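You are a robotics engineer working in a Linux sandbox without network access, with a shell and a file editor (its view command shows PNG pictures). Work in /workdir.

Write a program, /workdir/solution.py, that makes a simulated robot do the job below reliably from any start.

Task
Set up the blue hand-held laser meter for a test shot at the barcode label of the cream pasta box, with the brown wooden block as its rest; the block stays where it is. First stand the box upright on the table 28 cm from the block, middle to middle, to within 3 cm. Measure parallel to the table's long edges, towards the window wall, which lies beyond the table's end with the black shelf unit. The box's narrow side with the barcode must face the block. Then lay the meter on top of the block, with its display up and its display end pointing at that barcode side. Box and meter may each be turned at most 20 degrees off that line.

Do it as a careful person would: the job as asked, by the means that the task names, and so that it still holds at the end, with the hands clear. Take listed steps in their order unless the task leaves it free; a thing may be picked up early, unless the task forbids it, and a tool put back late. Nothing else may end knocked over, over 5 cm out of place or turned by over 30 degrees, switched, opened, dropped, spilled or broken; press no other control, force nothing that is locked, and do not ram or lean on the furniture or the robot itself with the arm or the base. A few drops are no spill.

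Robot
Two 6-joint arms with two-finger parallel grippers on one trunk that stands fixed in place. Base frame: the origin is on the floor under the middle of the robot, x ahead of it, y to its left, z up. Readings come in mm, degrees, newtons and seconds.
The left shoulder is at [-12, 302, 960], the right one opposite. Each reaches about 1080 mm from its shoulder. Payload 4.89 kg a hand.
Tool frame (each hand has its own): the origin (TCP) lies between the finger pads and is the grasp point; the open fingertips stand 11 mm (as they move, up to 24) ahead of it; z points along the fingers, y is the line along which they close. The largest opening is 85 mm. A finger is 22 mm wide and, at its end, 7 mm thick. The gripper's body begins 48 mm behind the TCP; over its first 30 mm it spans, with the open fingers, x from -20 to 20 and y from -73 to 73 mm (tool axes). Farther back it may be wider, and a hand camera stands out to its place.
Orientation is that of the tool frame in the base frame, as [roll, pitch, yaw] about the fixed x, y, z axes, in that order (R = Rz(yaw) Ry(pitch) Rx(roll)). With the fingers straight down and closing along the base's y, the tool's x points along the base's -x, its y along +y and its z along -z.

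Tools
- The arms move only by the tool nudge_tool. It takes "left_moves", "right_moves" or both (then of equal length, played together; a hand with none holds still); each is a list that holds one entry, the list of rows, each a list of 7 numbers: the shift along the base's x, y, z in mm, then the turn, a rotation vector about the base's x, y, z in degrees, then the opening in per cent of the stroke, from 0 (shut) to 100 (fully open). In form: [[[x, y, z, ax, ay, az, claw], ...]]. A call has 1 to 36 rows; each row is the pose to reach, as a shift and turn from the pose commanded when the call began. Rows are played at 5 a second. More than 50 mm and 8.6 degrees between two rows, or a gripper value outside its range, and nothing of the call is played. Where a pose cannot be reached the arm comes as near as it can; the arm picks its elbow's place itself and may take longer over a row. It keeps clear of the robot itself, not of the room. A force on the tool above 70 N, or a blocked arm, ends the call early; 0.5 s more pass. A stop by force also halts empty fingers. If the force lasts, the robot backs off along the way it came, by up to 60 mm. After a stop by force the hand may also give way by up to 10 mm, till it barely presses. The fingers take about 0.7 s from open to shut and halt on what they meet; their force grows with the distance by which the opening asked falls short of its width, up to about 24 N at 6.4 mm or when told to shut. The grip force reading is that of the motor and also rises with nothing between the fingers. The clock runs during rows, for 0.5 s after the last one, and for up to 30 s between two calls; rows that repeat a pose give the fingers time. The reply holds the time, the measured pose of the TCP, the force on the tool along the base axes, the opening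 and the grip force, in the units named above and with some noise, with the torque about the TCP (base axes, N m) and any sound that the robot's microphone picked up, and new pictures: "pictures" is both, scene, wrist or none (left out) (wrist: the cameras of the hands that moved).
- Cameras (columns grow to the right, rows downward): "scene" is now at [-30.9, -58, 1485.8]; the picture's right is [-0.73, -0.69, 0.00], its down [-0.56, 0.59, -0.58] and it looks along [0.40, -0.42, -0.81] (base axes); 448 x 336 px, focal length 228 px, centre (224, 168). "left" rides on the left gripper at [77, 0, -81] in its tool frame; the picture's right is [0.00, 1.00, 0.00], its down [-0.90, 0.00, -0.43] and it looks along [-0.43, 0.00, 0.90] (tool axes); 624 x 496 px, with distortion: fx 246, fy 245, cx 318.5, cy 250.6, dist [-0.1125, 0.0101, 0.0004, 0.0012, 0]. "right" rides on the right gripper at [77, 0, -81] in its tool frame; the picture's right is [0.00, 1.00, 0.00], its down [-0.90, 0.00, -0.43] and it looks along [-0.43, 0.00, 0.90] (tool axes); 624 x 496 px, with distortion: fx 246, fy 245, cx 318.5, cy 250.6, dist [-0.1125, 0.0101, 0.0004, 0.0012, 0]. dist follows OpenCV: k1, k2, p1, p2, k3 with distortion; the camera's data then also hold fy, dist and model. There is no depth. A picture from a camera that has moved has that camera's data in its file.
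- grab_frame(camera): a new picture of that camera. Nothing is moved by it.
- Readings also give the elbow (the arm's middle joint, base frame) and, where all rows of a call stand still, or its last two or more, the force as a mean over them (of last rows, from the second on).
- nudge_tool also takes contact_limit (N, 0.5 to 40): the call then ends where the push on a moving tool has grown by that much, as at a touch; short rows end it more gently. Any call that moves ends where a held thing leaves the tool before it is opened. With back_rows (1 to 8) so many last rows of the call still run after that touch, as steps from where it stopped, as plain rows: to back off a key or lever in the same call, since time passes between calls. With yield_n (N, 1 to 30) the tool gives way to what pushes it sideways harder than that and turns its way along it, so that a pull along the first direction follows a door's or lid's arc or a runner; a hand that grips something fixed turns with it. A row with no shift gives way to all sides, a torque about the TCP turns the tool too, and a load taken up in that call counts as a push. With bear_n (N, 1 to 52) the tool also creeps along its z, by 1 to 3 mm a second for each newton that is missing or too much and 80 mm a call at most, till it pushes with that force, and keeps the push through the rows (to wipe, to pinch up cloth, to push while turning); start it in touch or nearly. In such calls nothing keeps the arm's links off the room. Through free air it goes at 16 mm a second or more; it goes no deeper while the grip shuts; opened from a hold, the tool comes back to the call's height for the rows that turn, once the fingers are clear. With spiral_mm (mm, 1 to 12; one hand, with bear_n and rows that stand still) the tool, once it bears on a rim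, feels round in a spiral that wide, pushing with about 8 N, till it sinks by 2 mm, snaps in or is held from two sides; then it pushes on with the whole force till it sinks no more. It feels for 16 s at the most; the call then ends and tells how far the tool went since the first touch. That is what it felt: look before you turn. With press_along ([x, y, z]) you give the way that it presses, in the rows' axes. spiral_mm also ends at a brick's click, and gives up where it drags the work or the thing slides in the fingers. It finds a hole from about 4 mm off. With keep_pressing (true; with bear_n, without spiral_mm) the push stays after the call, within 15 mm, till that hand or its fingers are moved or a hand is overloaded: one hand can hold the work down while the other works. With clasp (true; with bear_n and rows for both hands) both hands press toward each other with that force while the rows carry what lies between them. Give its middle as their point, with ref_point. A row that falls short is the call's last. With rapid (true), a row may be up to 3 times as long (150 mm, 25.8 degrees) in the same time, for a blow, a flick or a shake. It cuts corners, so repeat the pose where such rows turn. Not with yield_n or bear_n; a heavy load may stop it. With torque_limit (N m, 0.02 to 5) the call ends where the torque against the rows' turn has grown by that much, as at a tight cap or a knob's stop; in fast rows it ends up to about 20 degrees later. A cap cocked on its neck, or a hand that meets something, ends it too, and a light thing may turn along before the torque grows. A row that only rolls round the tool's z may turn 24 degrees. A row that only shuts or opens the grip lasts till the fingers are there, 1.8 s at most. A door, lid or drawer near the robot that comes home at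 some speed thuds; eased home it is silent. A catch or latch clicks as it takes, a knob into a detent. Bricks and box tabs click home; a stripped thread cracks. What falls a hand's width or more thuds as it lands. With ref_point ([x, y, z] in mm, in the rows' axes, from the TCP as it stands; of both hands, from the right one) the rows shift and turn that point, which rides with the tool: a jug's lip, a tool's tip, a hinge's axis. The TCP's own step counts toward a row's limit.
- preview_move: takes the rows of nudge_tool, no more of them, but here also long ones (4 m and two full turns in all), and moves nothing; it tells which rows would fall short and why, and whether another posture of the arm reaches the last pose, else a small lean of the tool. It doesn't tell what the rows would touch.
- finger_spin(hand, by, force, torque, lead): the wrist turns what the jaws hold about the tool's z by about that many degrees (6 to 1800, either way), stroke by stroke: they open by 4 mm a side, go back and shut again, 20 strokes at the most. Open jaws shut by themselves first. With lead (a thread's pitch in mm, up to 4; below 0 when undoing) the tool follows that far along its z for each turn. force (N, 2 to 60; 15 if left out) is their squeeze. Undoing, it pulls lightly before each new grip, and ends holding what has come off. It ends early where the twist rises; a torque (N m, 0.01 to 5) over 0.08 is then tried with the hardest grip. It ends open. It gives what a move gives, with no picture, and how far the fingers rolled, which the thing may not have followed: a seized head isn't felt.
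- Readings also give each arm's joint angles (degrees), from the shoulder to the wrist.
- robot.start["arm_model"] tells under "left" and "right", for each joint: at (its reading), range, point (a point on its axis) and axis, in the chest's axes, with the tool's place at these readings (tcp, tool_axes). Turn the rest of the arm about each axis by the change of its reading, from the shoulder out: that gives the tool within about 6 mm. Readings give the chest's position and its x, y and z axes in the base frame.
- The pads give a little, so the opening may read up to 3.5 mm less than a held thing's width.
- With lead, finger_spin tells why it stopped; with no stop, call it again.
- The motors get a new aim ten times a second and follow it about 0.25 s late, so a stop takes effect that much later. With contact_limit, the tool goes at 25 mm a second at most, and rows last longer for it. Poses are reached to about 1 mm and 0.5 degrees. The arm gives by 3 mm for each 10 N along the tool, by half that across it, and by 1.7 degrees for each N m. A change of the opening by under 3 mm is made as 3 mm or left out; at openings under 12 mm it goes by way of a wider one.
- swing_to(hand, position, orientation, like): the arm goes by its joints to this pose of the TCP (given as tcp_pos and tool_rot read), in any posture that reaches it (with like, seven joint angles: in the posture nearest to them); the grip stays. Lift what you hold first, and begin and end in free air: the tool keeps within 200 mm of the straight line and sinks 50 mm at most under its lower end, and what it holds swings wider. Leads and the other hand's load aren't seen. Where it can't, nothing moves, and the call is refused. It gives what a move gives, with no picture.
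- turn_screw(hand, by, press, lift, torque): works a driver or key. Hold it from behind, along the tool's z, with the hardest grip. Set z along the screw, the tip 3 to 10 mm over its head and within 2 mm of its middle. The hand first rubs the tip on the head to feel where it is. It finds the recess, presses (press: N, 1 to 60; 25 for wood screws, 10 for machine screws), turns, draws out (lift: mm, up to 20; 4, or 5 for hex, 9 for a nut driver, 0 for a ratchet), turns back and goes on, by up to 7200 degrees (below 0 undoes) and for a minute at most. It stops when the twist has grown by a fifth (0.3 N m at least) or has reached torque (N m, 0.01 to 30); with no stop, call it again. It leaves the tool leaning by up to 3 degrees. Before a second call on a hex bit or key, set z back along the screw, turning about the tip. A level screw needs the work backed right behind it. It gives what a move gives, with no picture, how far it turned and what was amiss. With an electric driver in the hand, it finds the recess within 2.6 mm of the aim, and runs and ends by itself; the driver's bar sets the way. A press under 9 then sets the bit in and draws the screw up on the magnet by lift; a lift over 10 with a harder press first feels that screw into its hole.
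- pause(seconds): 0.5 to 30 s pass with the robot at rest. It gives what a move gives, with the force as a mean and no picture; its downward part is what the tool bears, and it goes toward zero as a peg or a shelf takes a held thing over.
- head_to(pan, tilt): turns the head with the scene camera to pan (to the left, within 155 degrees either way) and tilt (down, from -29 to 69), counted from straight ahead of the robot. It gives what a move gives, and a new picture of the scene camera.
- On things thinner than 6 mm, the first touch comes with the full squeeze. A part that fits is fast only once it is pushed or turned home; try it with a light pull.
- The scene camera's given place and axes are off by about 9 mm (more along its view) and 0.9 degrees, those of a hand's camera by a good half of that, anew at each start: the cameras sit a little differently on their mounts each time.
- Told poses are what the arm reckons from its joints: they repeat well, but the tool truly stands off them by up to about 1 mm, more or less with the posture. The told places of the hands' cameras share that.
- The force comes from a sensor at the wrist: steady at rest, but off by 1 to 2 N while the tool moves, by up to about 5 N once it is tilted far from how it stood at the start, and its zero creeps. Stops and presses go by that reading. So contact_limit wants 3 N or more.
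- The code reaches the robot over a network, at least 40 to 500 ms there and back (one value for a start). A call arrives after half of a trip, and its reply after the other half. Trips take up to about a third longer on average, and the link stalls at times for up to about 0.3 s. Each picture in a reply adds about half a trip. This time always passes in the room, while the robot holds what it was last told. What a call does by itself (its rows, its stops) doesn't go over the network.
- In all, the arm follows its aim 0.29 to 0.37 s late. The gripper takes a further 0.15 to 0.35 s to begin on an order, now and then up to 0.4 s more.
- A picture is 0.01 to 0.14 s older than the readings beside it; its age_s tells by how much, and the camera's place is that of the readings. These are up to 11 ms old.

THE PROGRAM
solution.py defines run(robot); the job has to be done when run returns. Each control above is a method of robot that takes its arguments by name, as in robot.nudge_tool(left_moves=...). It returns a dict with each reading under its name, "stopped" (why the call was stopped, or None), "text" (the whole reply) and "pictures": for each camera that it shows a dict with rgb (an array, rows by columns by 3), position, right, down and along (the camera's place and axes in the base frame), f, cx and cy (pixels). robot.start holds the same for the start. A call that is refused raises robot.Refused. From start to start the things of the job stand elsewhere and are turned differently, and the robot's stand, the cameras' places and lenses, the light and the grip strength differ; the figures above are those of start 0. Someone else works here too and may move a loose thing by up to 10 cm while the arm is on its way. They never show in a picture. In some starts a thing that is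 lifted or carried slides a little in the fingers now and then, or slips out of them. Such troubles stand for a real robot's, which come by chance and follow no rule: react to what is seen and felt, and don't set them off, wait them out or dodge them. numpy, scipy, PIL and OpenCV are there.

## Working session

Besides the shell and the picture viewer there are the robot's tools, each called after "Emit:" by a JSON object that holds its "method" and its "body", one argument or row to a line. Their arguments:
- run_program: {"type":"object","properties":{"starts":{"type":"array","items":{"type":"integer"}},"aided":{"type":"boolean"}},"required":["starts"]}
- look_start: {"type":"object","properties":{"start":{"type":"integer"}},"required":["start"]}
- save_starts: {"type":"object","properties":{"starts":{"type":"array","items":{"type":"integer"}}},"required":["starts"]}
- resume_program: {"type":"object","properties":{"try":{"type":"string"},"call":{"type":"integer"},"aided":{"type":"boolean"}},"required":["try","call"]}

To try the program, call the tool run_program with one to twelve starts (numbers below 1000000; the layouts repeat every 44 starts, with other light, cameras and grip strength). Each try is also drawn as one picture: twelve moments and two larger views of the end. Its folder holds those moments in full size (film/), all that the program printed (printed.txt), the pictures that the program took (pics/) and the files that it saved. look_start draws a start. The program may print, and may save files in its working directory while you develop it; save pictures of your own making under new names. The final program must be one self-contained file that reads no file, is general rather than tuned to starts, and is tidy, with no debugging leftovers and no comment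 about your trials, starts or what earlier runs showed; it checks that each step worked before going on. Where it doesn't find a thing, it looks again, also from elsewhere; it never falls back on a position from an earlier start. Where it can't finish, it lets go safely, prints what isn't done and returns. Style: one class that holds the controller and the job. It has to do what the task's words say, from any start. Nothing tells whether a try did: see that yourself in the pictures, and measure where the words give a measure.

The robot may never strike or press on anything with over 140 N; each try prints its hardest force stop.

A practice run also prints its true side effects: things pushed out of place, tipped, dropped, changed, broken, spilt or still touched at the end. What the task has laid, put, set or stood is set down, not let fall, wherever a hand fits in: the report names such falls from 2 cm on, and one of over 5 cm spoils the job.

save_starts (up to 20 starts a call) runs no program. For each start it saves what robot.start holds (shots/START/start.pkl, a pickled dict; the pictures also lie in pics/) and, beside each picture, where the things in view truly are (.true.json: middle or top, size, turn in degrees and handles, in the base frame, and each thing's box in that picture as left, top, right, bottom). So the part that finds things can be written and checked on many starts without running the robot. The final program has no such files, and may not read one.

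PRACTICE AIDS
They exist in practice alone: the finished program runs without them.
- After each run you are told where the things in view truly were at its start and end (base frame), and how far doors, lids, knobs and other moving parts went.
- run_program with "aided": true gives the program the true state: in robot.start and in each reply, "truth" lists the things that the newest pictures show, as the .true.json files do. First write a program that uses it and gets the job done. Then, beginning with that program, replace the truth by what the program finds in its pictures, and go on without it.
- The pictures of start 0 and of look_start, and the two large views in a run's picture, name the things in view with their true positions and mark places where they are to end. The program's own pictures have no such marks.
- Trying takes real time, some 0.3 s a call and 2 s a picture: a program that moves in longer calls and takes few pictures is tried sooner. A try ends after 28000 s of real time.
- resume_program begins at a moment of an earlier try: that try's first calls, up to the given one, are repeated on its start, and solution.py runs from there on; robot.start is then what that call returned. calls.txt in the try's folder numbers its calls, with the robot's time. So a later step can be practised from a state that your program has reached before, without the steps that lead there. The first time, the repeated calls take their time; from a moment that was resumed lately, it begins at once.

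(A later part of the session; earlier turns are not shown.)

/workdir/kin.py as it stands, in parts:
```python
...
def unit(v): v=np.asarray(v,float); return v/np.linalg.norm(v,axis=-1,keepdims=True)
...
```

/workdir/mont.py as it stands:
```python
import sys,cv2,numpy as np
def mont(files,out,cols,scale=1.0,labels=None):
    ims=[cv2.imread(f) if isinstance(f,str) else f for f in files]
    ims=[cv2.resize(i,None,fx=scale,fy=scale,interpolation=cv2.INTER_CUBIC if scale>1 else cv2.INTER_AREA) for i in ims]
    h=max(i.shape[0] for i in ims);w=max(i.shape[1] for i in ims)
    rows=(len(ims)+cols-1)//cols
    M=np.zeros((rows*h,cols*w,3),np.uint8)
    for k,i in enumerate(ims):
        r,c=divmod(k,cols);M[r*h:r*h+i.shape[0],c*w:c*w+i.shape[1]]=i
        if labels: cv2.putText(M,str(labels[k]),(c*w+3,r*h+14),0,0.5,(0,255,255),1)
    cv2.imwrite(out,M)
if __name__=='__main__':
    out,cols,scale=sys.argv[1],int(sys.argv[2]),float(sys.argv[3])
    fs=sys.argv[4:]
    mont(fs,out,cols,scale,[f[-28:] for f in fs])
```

View /workdir/v/a.png

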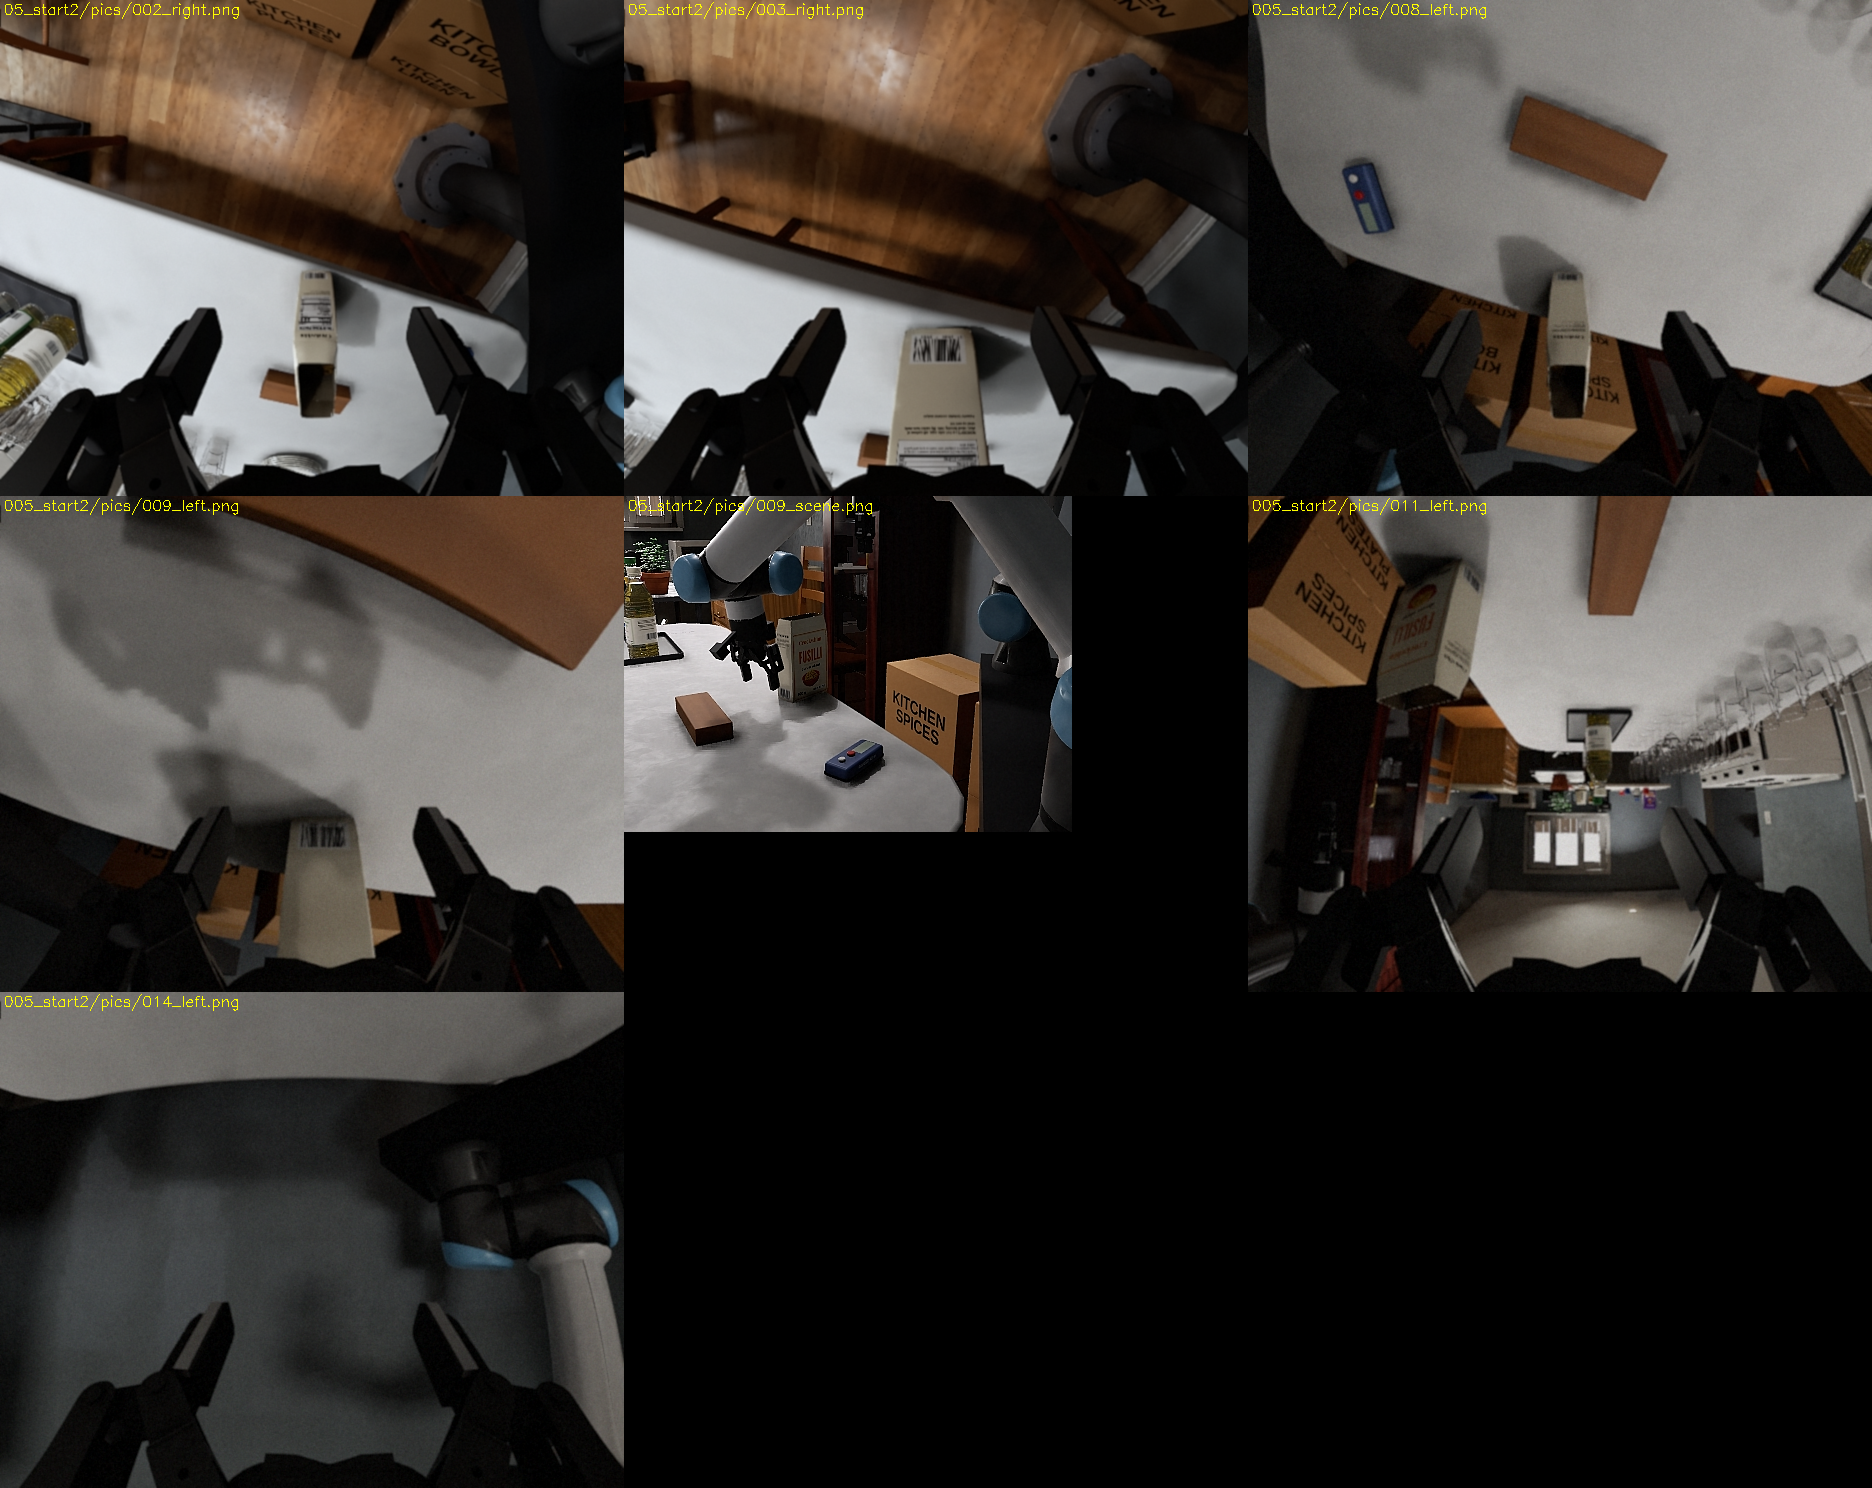

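View /workdir/runs/005_start2/film.png

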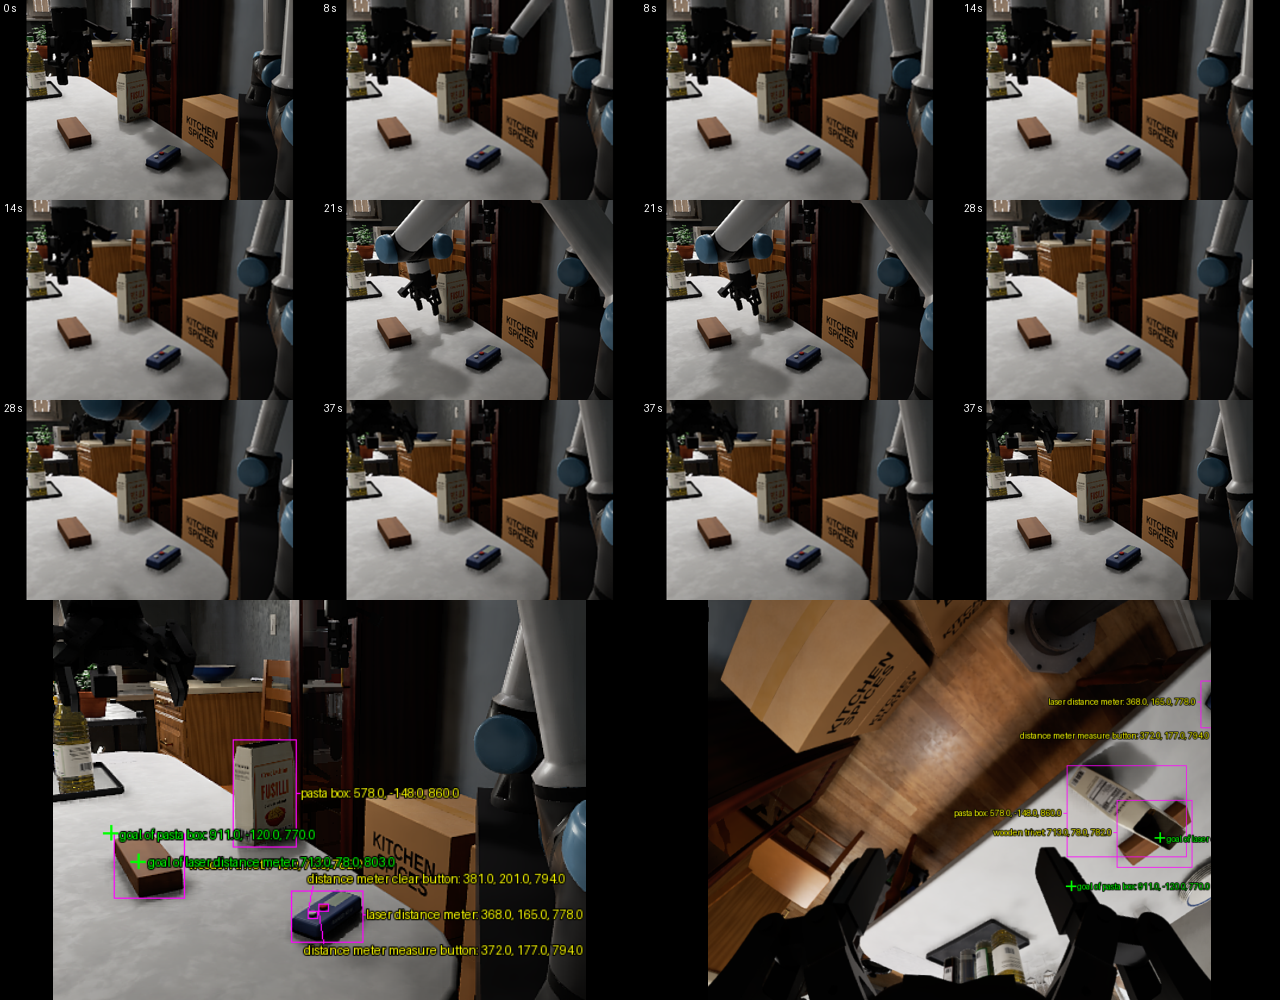

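```bash
cd /workdir; cat > lay.py <<'E'
import json,glob,numpy as np
def layout(i):
    T={}
    for f in glob.glob(f'/workdir/shots/{i%44}/pics/*.true.json'):
        for t in json.load(open(f))['things']: T[t['name']]=t
    g=lambda n:np.array([*T[n].get('centre',T[n].get('top'))[:2],T[n]['yaw']])
    return dict(box=g('pasta box'),meter=g('laser distance meter'),block=g('wooden trivet'),table=g('dining table'))
E
cat > feas.py <<'E'
from kin import *
from lay import layout
def frame(head,tilt):
    h=np.radians(head);t=np.radians(tilt)
    u=np.array([np.cos(h),np.sin(h),0]);Z=np.array([0,0,1.])
    z=u*np.sin(t)-Z*np.cos(t);x=-u*np.cos(t)-Z*np.sin(t)
    return np.c_[x,np.cross(z,x),z]
def L(side,xy,head,t):
    off=-np.sign(t)*min(30,abs(t)*0.67); 
    p=np.array([xy[0]+off*np.cos(np.radians(head)),xy[1]+off*np.sin(np.radians(head)),925])
    R=frame(head,t)
    s=1 if side=='right' else -1
    B=np.array([60,-420*s,960.]);d=134*s
    z=R[:,2];W=p-242*z-B;r=np.hypot(W[0],W[1])
    th=np.arctan2(W[1],W[0])-np.arcsin(d/r)
    u=np.array([np.cos(th),np.sin(th),0]);n=np.array([-u[1],u[0],0])
    a=unit(np.cross(z,n));V=W-100*a
    return np.linalg.norm(V),np.degrees(np.arctan2(np.cross(-a,R[:,0])@z,-a@R[:,0]))
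for i in range(44):
    l=layout(i);w=l['table'][2]-180;g=l['block'][:2]+280*np.array([np.cos(np.radians(w)),np.sin(np.radians(w))])
    out=f"{i:2d} goal {g.round()} "
    for name,turn in(('A',-110),('B',70)):
        best=None
        for t in sorted(range(-80,81,5),key=abs):
            for side in('left','right'):
                for head in(l['box'][2],l['box'][2]+180):
                    a,ja=L(side,l['box'],head,t);b,jb=L(side,g,head+turn,t)
                    if max(a,b)<805 and abs(ja)<172 and abs(jb)<172 and abs(ja-jb)<200 and best is None: best=(side,t,int(ja),int(jb),int(a),int(b))
        out+=f"{name}:{str(best):42s}"
    mt=min((min(L(s,g,h,t)[0] for s in('left','right') for h in (w,))>805,t) for t in range(0,90,5))
    print(out,mt, int(min(np.hypot(*(g-[60,420])),np.hypot(*(g-[60,-420])))))
E
python3 feas.py
```

```text
 0 goal [ 603. -572.] A:('right', 0, -96, 60, 480, 511)           B:('right', 0, 83, 60, 480, 511)             (np.False_, 0) 563
 1 goal [ 783. -268.] A:('right', 0, -60, 46, 567, 673)           B:('right', 0, 119, 46, 567, 673)            (np.False_, 0) 738
 2 goal [ 911. -120.] A:('right', 15, -55, 59, 471, 797)          B:('right', -15, -44, -120, 590, 797)        (np.False_, 15) 902
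 3 goal [909.   1.] A:None                                      B:None                                       (np.False_, 15) 946
 4 goal [ 768. -181.] A:('right', 0, -48, 53, 518, 681)           B:('right', 0, 131, 53, 518, 681)            (np.False_, 0) 747
 5 goal [917. -39.] A:('right', 40, -70, 66, 638, 803)          B:None                                       (np.False_, 20) 937
 6 goal [991. 119.] A:('left', 25, -91, 36, 753, 795)           B:('left', -25, -73, -143, 745, 795)         (np.False_, 25) 978
 7 goal [ 642. -678.] A:('right', 0, -73, 53, 391, 577)           B:('right', 0, 106, 53, 391, 577)            (np.False_, 0) 636
 8 goal [1054. -165.] A:None                                      B:None                                       (np.True_, 0) 1026
 9 goal [866. -80.] A:('right', 0, -45, 59, 523, 803)           B:('right', 0, 134, 59, 523, 803)            (np.False_, 0) 874
10 goal [ 713. -471.] A:('right', 0, -58, 73, 393, 594)           B:('right', 0, 121, 73, 393, 594)            (np.False_, 0) 654
11 goal [930. 110.] A:('left', 10, -94, 35, 631, 804)           B:('left', -10, -86, -144, 612, 804)         (np.False_, 10) 923
12 goal [711.  42.] A:('right', 0, -70, 70, 675, 729)           B:('right', 0, 109, 70, 675, 729)            (np.False_, 0) 752
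13 goal [ 534. -298.] A:('left', 0, -65, 42, 590, 789)            B:('left', 0, 114, 42, 590, 789)             (np.False_, 0) 489
14 goal [1022.   71.] A:('left', 35, -111, 32, 725, 800)          B:('left', -35, -81, -147, 635, 800)         (np.False_, 35) 1023
15 goal [895.  16.] A:('left', 15, -102, 28, 797, 783)          B:('left', -15, -91, -151, 757, 783)         (np.False_, 15) 927
16 goal [1010. -249.] A:('right', 35, -79, 49, 568, 801)          B:('right', -35, -51, -130, 750, 801)        (np.False_, 35) 965
17 goal [915.  -9.] A:None                                      B:('left', -20, -92, -152, 747, 788)         (np.False_, 20) 948
18 goal [642. 214.] A:('left', 0, -91, 38, 477, 559)            B:('left', 0, 88, 38, 477, 559)              (np.False_, 0) 617
19 goal [963.  35.] A:('left', 25, -89, 31, 803, 794)           B:('left', -25, -72, -148, 804, 794)         (np.False_, 25) 981
20 goal [ 751. -118.] A:('left', 0, -56, 60, 411, 804)            B:('left', 0, 123, 60, 411, 804)             (np.False_, 0) 754
21 goal [ 760. -661.] A:('right', 0, -61, 60, 357, 674)           B:('right', 0, 118, 60, 357, 674)            (np.False_, 0) 740
22 goal [ 950. -137.] A:('right', 30, -74, 58, 727, 796)          B:None                                       (np.False_, 30) 933
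23 goal [ 516. -579.] A:('right', 0, -75, 54, 447, 439)           B:('right', 0, 104, 54, 447, 439)            (np.False_, 0) 482
24 goal [ 599. -132.] A:('left', 0, -70, 54, 665, 704)            B:('left', 0, 109, 54, 665, 704)             (np.False_, 0) 611
25 goal [ 749. -519.] A:('right', 0, -40, 70, 375, 633)           B:('right', 0, 139, 70, 375, 633)            (np.False_, 0) 696
26 goal [ 877. -192.] A:('right', 25, -53, 55, 796, 719)          B:None                                       (np.False_, 0) 848
27 goal [800. -63.] A:('right', 0, -66, 61, 670, 752)           B:('right', 0, 113, 61, 670, 752)            (np.False_, 0) 821
28 goal [822. -62.] A:('right', 25, -45, 66, 793, 731)          B:None                                       (np.False_, 0) 841
29 goal [ 993. -132.] A:None                                      B:('left', -55, -70, -163, 702, 804)         (np.False_, 55) 976
30 goal [ 651. -272.] A:('right', 0, 6, 91, 406, 552)             B:('right', 0, 6, -88, 406, 552)             (np.False_, 0) 609
31 goal [918. 130.] A:('left', 10, -96, 36, 620, 787)           B:('left', -10, -87, -143, 599, 787)         (np.False_, 10) 905
32 goal [ 738. -136.] A:('right', 0, -55, 57, 535, 669)           B:('right', 0, 124, 57, 535, 669)            (np.False_, 0) 735
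33 goal [974.  25.] A:None                                      B:None                                       (np.False_, 30) 995
34 goal [ 958. -219.] A:('right', 20, -62, 52, 574, 794)          B:('right', -20, -48, -127, 714, 794)        (np.False_, 20) 920
35 goal [ 944. -131.] A:('right', 25, -54, 58, 710, 802)          B:None                                       (np.False_, 25) 930
36 goal [881.   0.] A:('right', 35, -57, 70, 696, 802)          B:None                                       (np.False_, 10) 922
37 goal [ 600. -395.] A:('right', 0, -56, 78, 324, 490)           B:('right', 0, 123, 78, 324, 490)            (np.False_, 0) 540
38 goal [800. 197.] A:('left', 0, -91, 38, 693, 705)            B:('left', 0, 88, 38, 693, 705)              (np.False_, 0) 772
39 goal [811. -49.] A:('right', 0, -38, 62, 584, 767)           B:('right', 0, 141, 62, 584, 767)            (np.False_, 0) 837
40 goal [863. -46.] A:('right', 5, -62, 62, 609, 804)           B:('right', -5, -59, -117, 642, 804)         (np.False_, 5) 885
41 goal [948. -40.] A:('left', 30, -108, 25, 753, 789)          B:('left', -30, -84, -154, 676, 789)         (np.False_, 30) 965
42 goal [952.  83.] A:('left', 20, -106, 34, 735, 789)          B:('left', -20, -91, -145, 672, 789)         (np.False_, 20) 953
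43 goal [734.  33.] A:('left', 0, -98, 25, 674, 709)            B:('left', 0, 81, 25, 674, 709)              (np.False_, 0) 777
```

```bash
cd /workdir; cat > solution.py <<'E'
import numpy as np, pickle
from scipy.spatial.transform import Rotation as Rot
def frame(head,tilt):
    h=np.radians(head);t=np.radians(tilt)
    u=np.array([np.cos(h),np.sin(h),0]);Z=np.array([0,0,1.])
    z=u*np.sin(t)-Z*np.cos(t);x=-u*np.cos(t)-Z*np.sin(t)
    return np.c_[x,np.cross(z,x),z]
def U(a): return np.array([np.cos(np.radians(a)),np.sin(np.radians(a)),0])
class C:
    def __init__(s,robot): s.r=robot;s.last=robot.start;s.n=0
    def go(s,side,p,R,claw=100,pics='none',hold=2,**k):
        p0=np.array(s.last[side+'_tcp_pos']);R0=Rot.from_euler('xyz',s.last[side+'_tool_rot'],degrees=True)
        d=np.array(p)-p0;w=(Rot.from_matrix(R)*R0.inv()).as_rotvec(degrees=True)
        n=int(max(np.linalg.norm(d)/35,np.linalg.norm(w)/7))+1
        rows=[[*(d*i/n),*(w*i/n),claw] for i in range(1,n+1)];rows+=[rows[-1]]*hold
        s.last=l=s.r.nudge_tool(**{side+'_moves':[[[float(v) for v in r] for r in rows]]},pictures=pics,**k)
        s.n+=1
        print(s.n,np.round(p),l['stopped'],[l.get(side+'_'+k) for k in('tcp_pos','tool_rot','mean force','wrist_torque','opening','gripper_force')],[(t['centre'],t['yaw'],t['tilt']) for t in l.get('truth',[]) if t['name'] in('pasta box','laser distance meter')]);return s.last
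def run(robot):
    c=C(robot)
    b=np.array([557,-137,765.]);u=U(65);Z=np.array([0,0,1.])
    S='right'
    c.go(S,[600,-300,1100],frame(0,0))
    c.go('left',[585,350,1150],frame(0,0))
    c.go(S,b+Z*300,frame(65,0),pics='wrist')
    c.go(S,b+Z*300+u*77,frame(65,-20),pics='wrist')
    c.go(S,b+Z*230,frame(65,0),pics='wrist')
    for z in (190,175,165,152):
        c.go(S,b+Z*z,frame(65,0),contact_limit=6)
        c.go(S,b+Z*z,frame(65,0),claw=40,hold=7,pics='wrist')
        if z<155:break
        c.go(S,b+Z*z,frame(65,0),claw=100,hold=5)
    c.go(S,b+Z*z,frame(65,0),claw=0,hold=7,pics='both')
    c.go(S,b+Z*(z+20),frame(65,0),claw=0,hold=7,pics='both')
    c.go(S,b+Z*(z+20),frame(65,0),claw=0,hold=20,pics='both')
    c.go(S,b+Z*(z-5),frame(65,0),claw=0,hold=0,contact_limit=4,pics='both')
    print(c.last['text'])
    p=np.array(c.last[S+'_tcp_pos'])
    c.go(S,p,frame(65,0),claw=100,hold=5)
    c.go(S,b+Z*260,frame(65,0))
    for t,off,z in((30,20,155),(45,32,158),(55,38,155)):
        R=frame(65,t);g=b+Z*z-u*off
        c.go(S,g-R[:,2]*90,R,pics='wrist')
        c.go(S,g,R,contact_limit=5)
        c.go(S,g,R,claw=0,hold=7,pics='both')
        c.go(S,g+Z*20,R,claw=0,hold=7,pics='both')
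        c.go(S,g+Z*20,R,claw=0,hold=30,pics='both')
        c.go(S,g-Z*5,R,claw=0,hold=0,contact_limit=4)
        p=np.array(c.last[S+'_tcp_pos'])
        c.go(S,p,R,claw=100,hold=5)
        c.go(S,g-R[:,2]*90,R,pics='wrist')
E
```

```text
(no output)
```

Emit:
{"method": "run_program", "body": {
  "starts": [4],
  "aided": true
}}

```text
start 4: the program ran to its end; ended at 119 s after 46 calls; force stops 0; side effects: none; picture: runs/006_start4/film.png
truly, at the start (base frame, mm): pasta box middle [557.0, -137.0, 860.0], turned -115.0 degrees; dining table top [1075.0, -14.0, 765.0], turned 135.0 degrees; laser distance meter middle [701.0, 250.0, 778.0], turned 29.0 degrees; wooden trivet middle [570.0, 17.0, 782.0], turned 135.0 degrees; distance meter clear button middle [668.0, 232.0, 794.0], slid to -0.0 (shut 0.0, open 3.0); distance meter measure button middle [691.0, 244.0, 794.0], slid to -0.0 (shut 0.0, open 3.0)
truly, at the end (base frame, mm): pasta box middle [557.0, -136.0, 860.0], turned -115.0 degrees; dining table top [1075.0, -14.0, 765.0], turned 135.0 degrees; laser distance meter middle [701.0, 250.0, 778.0], turned 29.0 degrees; wooden trivet middle [570.0, 17.0, 782.0], turned 135.0 degrees; distance meter clear button middle [668.0, 232.0, 794.0], slid to -0.0 (shut 0.0, open 3.0); distance meter measure button middle [691.0, 244.0, 794.0], slid to -0.0 (shut 0.0, open 3.0)
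truly, parts that move: distance meter clear button slides from 0 (shut) to 3 (open) mm: -0 at the start, -0 to -0 on the way, -0 at the end; distance meter measure button slides from 0 (shut) to 3 (open) mm: -0 at the start, -0 to -0 on the way, -0 at the end
. -166.  918.] stopped in row 1 (right hand): the force on the tool changed by as much as was asked; the commanded pose now lies on the row's line, as far along as the tool got [[543.6, -166.2, 924.9], [-179.9, 44.8, -114.7], None, [-0.24, 0.18, 0.12], 56.8, 40.7] [([557.0, -136.0, 860.0], -115.0, 0), ([701.0, 250.0, 778.0], 29.0, 0)]
37 [ 544. -166.  925.] None [[543.6, -166.1, 924.9], [-179.6, 45.2, -115.0], [1.59, -0.09, 0.05], [-0.06, 0.16, 0.13], 85.2, 0.1] [([557.0, -136.0, 860.0], -115.0, 0), ([701.0, 250.0, 778.0], 29.0, 0)]
38 [ 517. -224.  987.] None [[515.8, -223.6, 986.2], [179.5, 45.1, -115.2], [1.1, -0.08, -0.43], [-0.05, 0.14, 0.12], 85.2, 0.0] [([557.0, -136.0, 860.0], -115.0, 0), ([701.0, 250.0, 778.0], 29.0, 0)]
39 [ 510. -238.  972.] None [[509.9, -238.1, 972.5], [-179.6, 54.7, -114.9], [1.21, 0.21, 0.43], [-0.13, 0.08, 0.05], 85.2, 0.1] [([557.0, -136.0, 860.0], -115.0, 0), ([701.0, 250.0, 778.0], 29.0, 0)]
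40 [ 541. -171.  920.] None [[541.2, -171.6, 919.5], [179.9, 55.1, -114.8], [1.14, -0.06, 0.29], [-0.15, 0.06, 0.05], 85.2, 0.0] [([557.0, -136.0, 860.0], -115.0, 0), ([701.0, 250.0, 778.0], 29.0, 0)]
41 [ 541. -171.  920.] None [[541.1, -171.7, 919.8], [-179.9, 55.2, -115.1], [0.55, -0.43, 0.46], [-0.1, -0.13, 0.11], 54.7, 43.3] [([558.0, -136.0, 860.0], -115.0, 0), ([701.0, 250.0, 778.0], 29.0, 0)]
42 [ 541. -171.  940.] None [[540.9, -170.8, 939.9], [179.7, 54.6, -115.1], [0.61, -0.44, -5.57], [-0.16, 0.08, 0.05], 54.7, 43.6] [([557.0, -135.0, 879.0], -114.0, 1), ([701.0, 250.0, 778.0], 29.0, 0)]
43 [ 541. -171.  940.] None [[540.9, -172.0, 940.0], [-179.6, 55.2, -114.5], [1.11, -0.22, -5.77], [-0.24, 0.1, 0.03], 54.7, 42.7] [([557.0, -136.0, 880.0], -114.0, 0), ([701.0, 250.0, 778.0], 29.0, 0)]
44 [ 541. -171.  915.] stopped in row 1 (right hand): the force on the tool changed by as much as was asked; the commanded pose now lies on the row's line, as far along as the tool got [[541.1, -171.5, 920.0], [179.9, 55.3, -115.4], None, [-0.13, -0.01, 0.07], 54.7, 42.9] [([558.0, -135.0, 860.0], -115.0, 0), ([701.0, 250.0, 778.0], 29.0, 0)]
45 [ 541. -172.  920.] None [[541.1, -171.5, 920.1], [179.6, 54.9, -115.2], [1.29, 0.49, -0.19], [-0.09, 0.03, 0.05], 85.2, 0.0] [([557.0, -136.0, 860.0], -115.0, 0), ([701.0, 250.0, 778.0], 29.0, 0)]
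46 [ 510. -238.  972.] None [[509.3, -237.3, 971.5], [-179.6, 54.7, -114.7], [0.46, -0.41, -0.97], [0.05, -0.01, 0.05], 85.2, 0.1] [([557.0, -136.0, 860.0], -115.0, 0), ([701.0, 250.0, 778.0], 29.0, 0)]
```

```bash
cd /workdir; grep -E "^[0-9]+ \[" runs/006_start4/printed.txt | sed 's/, (\[701.*//; s/the force on the tool changed.*tool got//' | head -36; ls runs/006_start4/pics/*.png | xargs -n1 basename | tr '\n' ' '; P=runs/006_start4/pics; python3 mont.py v/a.png 3 1 $(ls $P/*right.png | sed -n '2,4p;8p;12p;16p')
```

```text
1 [ 600 -300 1100] None [[599.9, -299.9, 1099.8], [-180.0, 0.0, -180.0], [-0.09, -0.12, -0.01], [-0.03, 0.06, -0.01], 85.2, 0.1] [([557.0, -137.0, 860.0], -115.0, 0)
2 [ 585  350 1150] None [[584.9, 349.9, 1149.9], [180.0, 0.0, -180.0], [-0.64, 0.3, 0.15], [-0.02, -0.07, 0.0], 85.2, 0.0] [([557.0, -137.0, 860.0], -115.0, 0)
3 [ 557. -137. 1065.] None [[556.6, -136.8, 1065.2], [179.8, 0.1, -114.9], [-0.39, 0.45, -0.19], [-0.07, -0.03, 0.01], 85.2, 0.1] [([557.0, -137.0, 860.0], -115.0, 0)
4 [ 590.  -67. 1065.] None [[590.0, -67.4, 1064.9], [-179.5, -19.9, -115.1], [-1.35, 0.28, -0.16], [-0.09, -0.14, 0.06], 85.2, 0.0] [([557.0, -137.0, 860.0], -115.0, 0)
5 [ 557. -137.  995.] None [[556.7, -137.2, 994.9], [179.7, -0.2, -115.0], [0.17, -0.1, -0.33], [-0.01, 0.03, 0.0], 85.2, 0.2] [([557.0, -137.0, 860.0], -115.0, 0)
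6 [ 557. -137.  955.] None [[557.1, -137.0, 955.2], [179.9, 0.2, -115.0], [-0.03, 0.77, 0.21], [-0.12, -0.03, 0.0], 85.2, 0.1] [([557.0, -137.0, 860.0], -115.0, 0)
7 [ 557. -137.  955.] None [[556.9, -137.1, 955.4], [-179.6, -0.1, -115.0], [-0.51, 0.41, 0.39], [-0.14, 0.02, 0.02], 50.0, 44.2] [([557.0, -137.0, 860.0], -115.0, 0)
8 [ 557. -137.  955.] None [[557.6, -136.8, 954.4], [179.9, 0.1, -115.0], [0.05, 0.3, -0.51], [-0.09, 0.0, 0.01], 85.2, 0.1] [([557.0, -137.0, 860.0], -115.0, 0)
9 [ 557. -137.  940.] None [[556.6, -136.2, 940.6], [179.7, -0.3, -115.0], [0.46, -0.01, 0.05], [0.0, 0.09, 0.02], 85.2, 0.1] [([557.0, -137.0, 860.0], -115.0, 0)
10 [ 557. -137.  940.] None [[556.8, -137.4, 939.5], [179.9, 0.1, -115.0], [-0.87, -0.37, 0.74], [-0.01, -0.13, 0.08], 54.7, 43.9] [([557.0, -137.0, 860.0], -115.0, 0)
11 [ 557. -137.  940.] None [[556.6, -137.5, 940.2], [-179.6, -0.1, -115.0], [0.07, 0.15, -0.58], [-0.06, 0.0, 0.01], 85.2, 0.0] [([557.0, -137.0, 860.0], -115.0, 0)
12 [ 557. -137.  930.] None [[557.8, -136.7, 929.6], [179.9, 0.1, -115.0], [0.34, 0.23, -0.14], [0.01, 0.02, -0.01], 85.2, 0.1] [([557.0, -137.0, 860.0], -115.0, 0)
13 [ 557. -137.  930.] None [[557.0, -137.5, 931.0], [-180.0, 0.2, -115.0], [-0.3, -0.1, 1.45], [0.12, -0.02, 0.0], 54.7, 43.7] [([557.0, -138.0, 860.0], -115.0, 0)
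14 [ 557. -137.  930.] None [[556.3, -136.7, 929.0], [179.7, -0.3, -114.9], [-0.1, 0.07, -0.1], [-0.05, -0.02, 0.02], 85.2, 0.1] [([557.0, -138.0, 860.0], -115.0, 0)
15 [ 557. -137.  917.] None [[557.5, -136.7, 917.1], [-180.0, 0.2, -114.9], [0.22, 0.41, -0.36], [-0.07, 0.0, 0.02], 85.2, 0.0] [([557.0, -138.0, 860.0], -115.0, 0)
16 [ 557. -137.  917.] None [[556.6, -137.6, 917.9], [-179.5, 0.0, -115.3], [-0.14, 0.04, 1.84], [0.16, 0.18, 0.02], 58.5, 42.6] [([556.0, -138.0, 860.0], -115.0, 0)
17 [ 557. -137.  917.] None [[557.0, -137.5, 918.2], [-179.9, 0.0, -115.0], [-1.67, -2.39, 3.89], [-0.38, -0.1, 0.02], 58.0, 42.7] [([557.0, -138.0, 860.0], -115.0, 0)
18 [ 557. -137.  937.] None [[557.0, -136.1, 934.9], [179.7, 0.0, -115.0], [0.22, -0.29, -5.85], [0.02, 0.06, -0.01], 58.0, 43.0] [([556.0, -136.0, 877.0], -115.0, 0)
19 [ 557. -137.  937.] None [[557.8, -137.0, 937.3], [179.7, 0.0, -115.0], [0.21, -0.25, -5.85], [0.04, 0.04, -0.01], 57.6, 43.4] [([557.0, -137.0, 878.0], -115.0, 0)
20 [ 557. -137.  912.] stopped in row 1 (right hand):  [[557.2, -137.1, 919.1], [-179.8, -0.1, -115.0], None, [-0.01, 0.07, 0.01], 57.1, 43.1] [([557.0, -137.0, 860.0], -115.0, 0)
21 [ 557. -137.  919.] None [[557.2, -137.1, 919.2], [-179.8, -0.2, -115.0], [0.07, 0.07, -0.7], [-0.04, -0.01, 0.0], 85.2, 0.0] [([557.0, -138.0, 860.0], -115.0, 0)
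22 [ 557. -137. 1025.] None [[556.4, -137.0, 1024.3], [179.7, 0.0, -115.0], [0.09, -0.27, -0.57], [0.06, 0.06, -0.01], 85.2, 0.1] [([557.0, -138.0, 860.0], -115.0, 0)
23 [ 530. -196.  998.] None [[529.5, -195.8, 998.5], [-179.6, 30.2, -114.7], [1.46, 0.13, -0.15], [-0.06, 0.16, 0.07], 85.2, 0.1] [([557.0, -138.0, 860.0], -115.0, 0)
24 [ 549. -155.  920.] None [[548.3, -155.7, 921.4], [179.8, 29.7, -114.9], [-0.73, -1.84, 4.75], [-0.17, 0.1, 0.04], 85.2, 0.1] [([557.0, -138.0, 860.0], -115.0, 0)
25 [ 549. -155.  920.] None [[549.0, -155.2, 921.9], [-179.9, 30.2, -115.0], [0.09, -3.13, 9.59], [-0.17, 0.01, 0.09], 69.2, 37.6] [([557.0, -136.0, 860.0], -115.0, 0)
26 [ 549. -155.  940.] None [[548.4, -154.1, 936.3], [179.9, 29.8, -115.2], [1.12, -0.4, -6.09], [-0.05, 0.17, 0.07], 68.9, 37.3] [([557.0, -135.0, 874.0], -115.0, 0)
27 [ 549. -155.  940.] None [[548.6, -155.2, 939.8], [179.8, 30.4, -115.2], [0.95, -0.29, -6.47], [-0.05, 0.11, 0.04], 68.9, 36.0] [([557.0, -136.0, 878.0], -115.0, 0)
28 [ 549. -155.  915.] stopped in row 1 (right hand):  [[548.3, -155.0, 922.3], [180.0, 30.3, -115.2], None, [-0.14, 0.14, 0.09], 68.9, 36.0] [([557.0, -136.0, 860.0], -115.0, 0)
29 [ 548. -155.  922.] None [[548.4, -154.9, 922.4], [-179.8, 29.6, -114.5], [1.22, -0.39, -0.32], [0.04, 0.06, 0.06], 85.2, 0.0] [([557.0, -136.0, 860.0], -115.0, 0)
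30 [ 530. -196.  998.] None [[529.3, -196.6, 997.8], [179.9, 30.1, -115.2], [0.69, -0.3, -0.27], [-0.02, 0.1, 0.05], 85.2, 0.0] [([557.0, -136.0, 860.0], -115.0, 0)
31 [ 517. -224.  987.] None [[517.0, -223.6, 987.1], [179.9, 45.0, -115.2], [1.03, 0.44, 0.3], [-0.15, 0.09, 0.04], 85.2, 0.1] [([557.0, -136.0, 860.0], -115.0, 0)
32 [ 543. -166.  923.] None [[543.3, -165.4, 922.4], [179.9, 45.0, -115.2], [0.83, 0.15, 0.0], [-0.1, 0.03, 0.0], 85.2, 0.1] [([557.0, -136.0, 860.0], -115.0, 0)
33 [ 543. -166.  923.] None [[543.4, -166.4, 924.7], [180.0, 44.8, -114.5], [0.45, -0.2, 2.71], [-0.1, -0.09, 0.09], 56.8, 42.2] [([557.0, -136.0, 860.0], -115.0, 0)
34 [ 543. -166.  943.] None [[543.6, -165.8, 941.1], [-180.0, 45.2, -115.2], [1.22, -0.05, -6.0], [-0.16, 0.11, 0.03], 56.8, 41.7] [([558.0, -135.0, 877.0], -115.0, 0)
35 [ 543. -166.  943.] None [[543.8, -166.3, 943.3], [-180.0, 45.2, -115.2], [0.93, -0.11, -5.82], [-0.15, 0.15, 0.08], 56.8, 41.4] [([558.0, -136.0, 879.0], -115.0, 0)
36 [ 543. -166.  918.] stopped in row 1 (right hand):  [[543.6, -166.2, 924.9], [-179.9, 44.8, -114.7], None, [-0.24, 0.18, 0.12], 56.8, 40.7] [([557.0, -136.0, 860.0], -115.0, 0)
000_left.png 000_right.png 000_scene.png 003_right.png 005_right.png 006_right.png 009_right.png 013_right.png 017_right.png 021_right.png 022_right.png 022_scene.png 023_right.png 023_scene.png 024_right.png 024_scene.png 025_right.png 025_scene.png 028_right.png 031_right.png 031_scene.png 032_right.png 032_scene.png 033_right.png 033_scene.png 036_right.png 038_right.png 041_right.png 041_scene.png 042_right.png 042_scene.png 043_right.png 043_scene.png 046_right.png 048_right.png 051_right.png 051_scene.png 052_right.png 052_scene.png 053_right.png 053_scene.png 056_right.png 
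```

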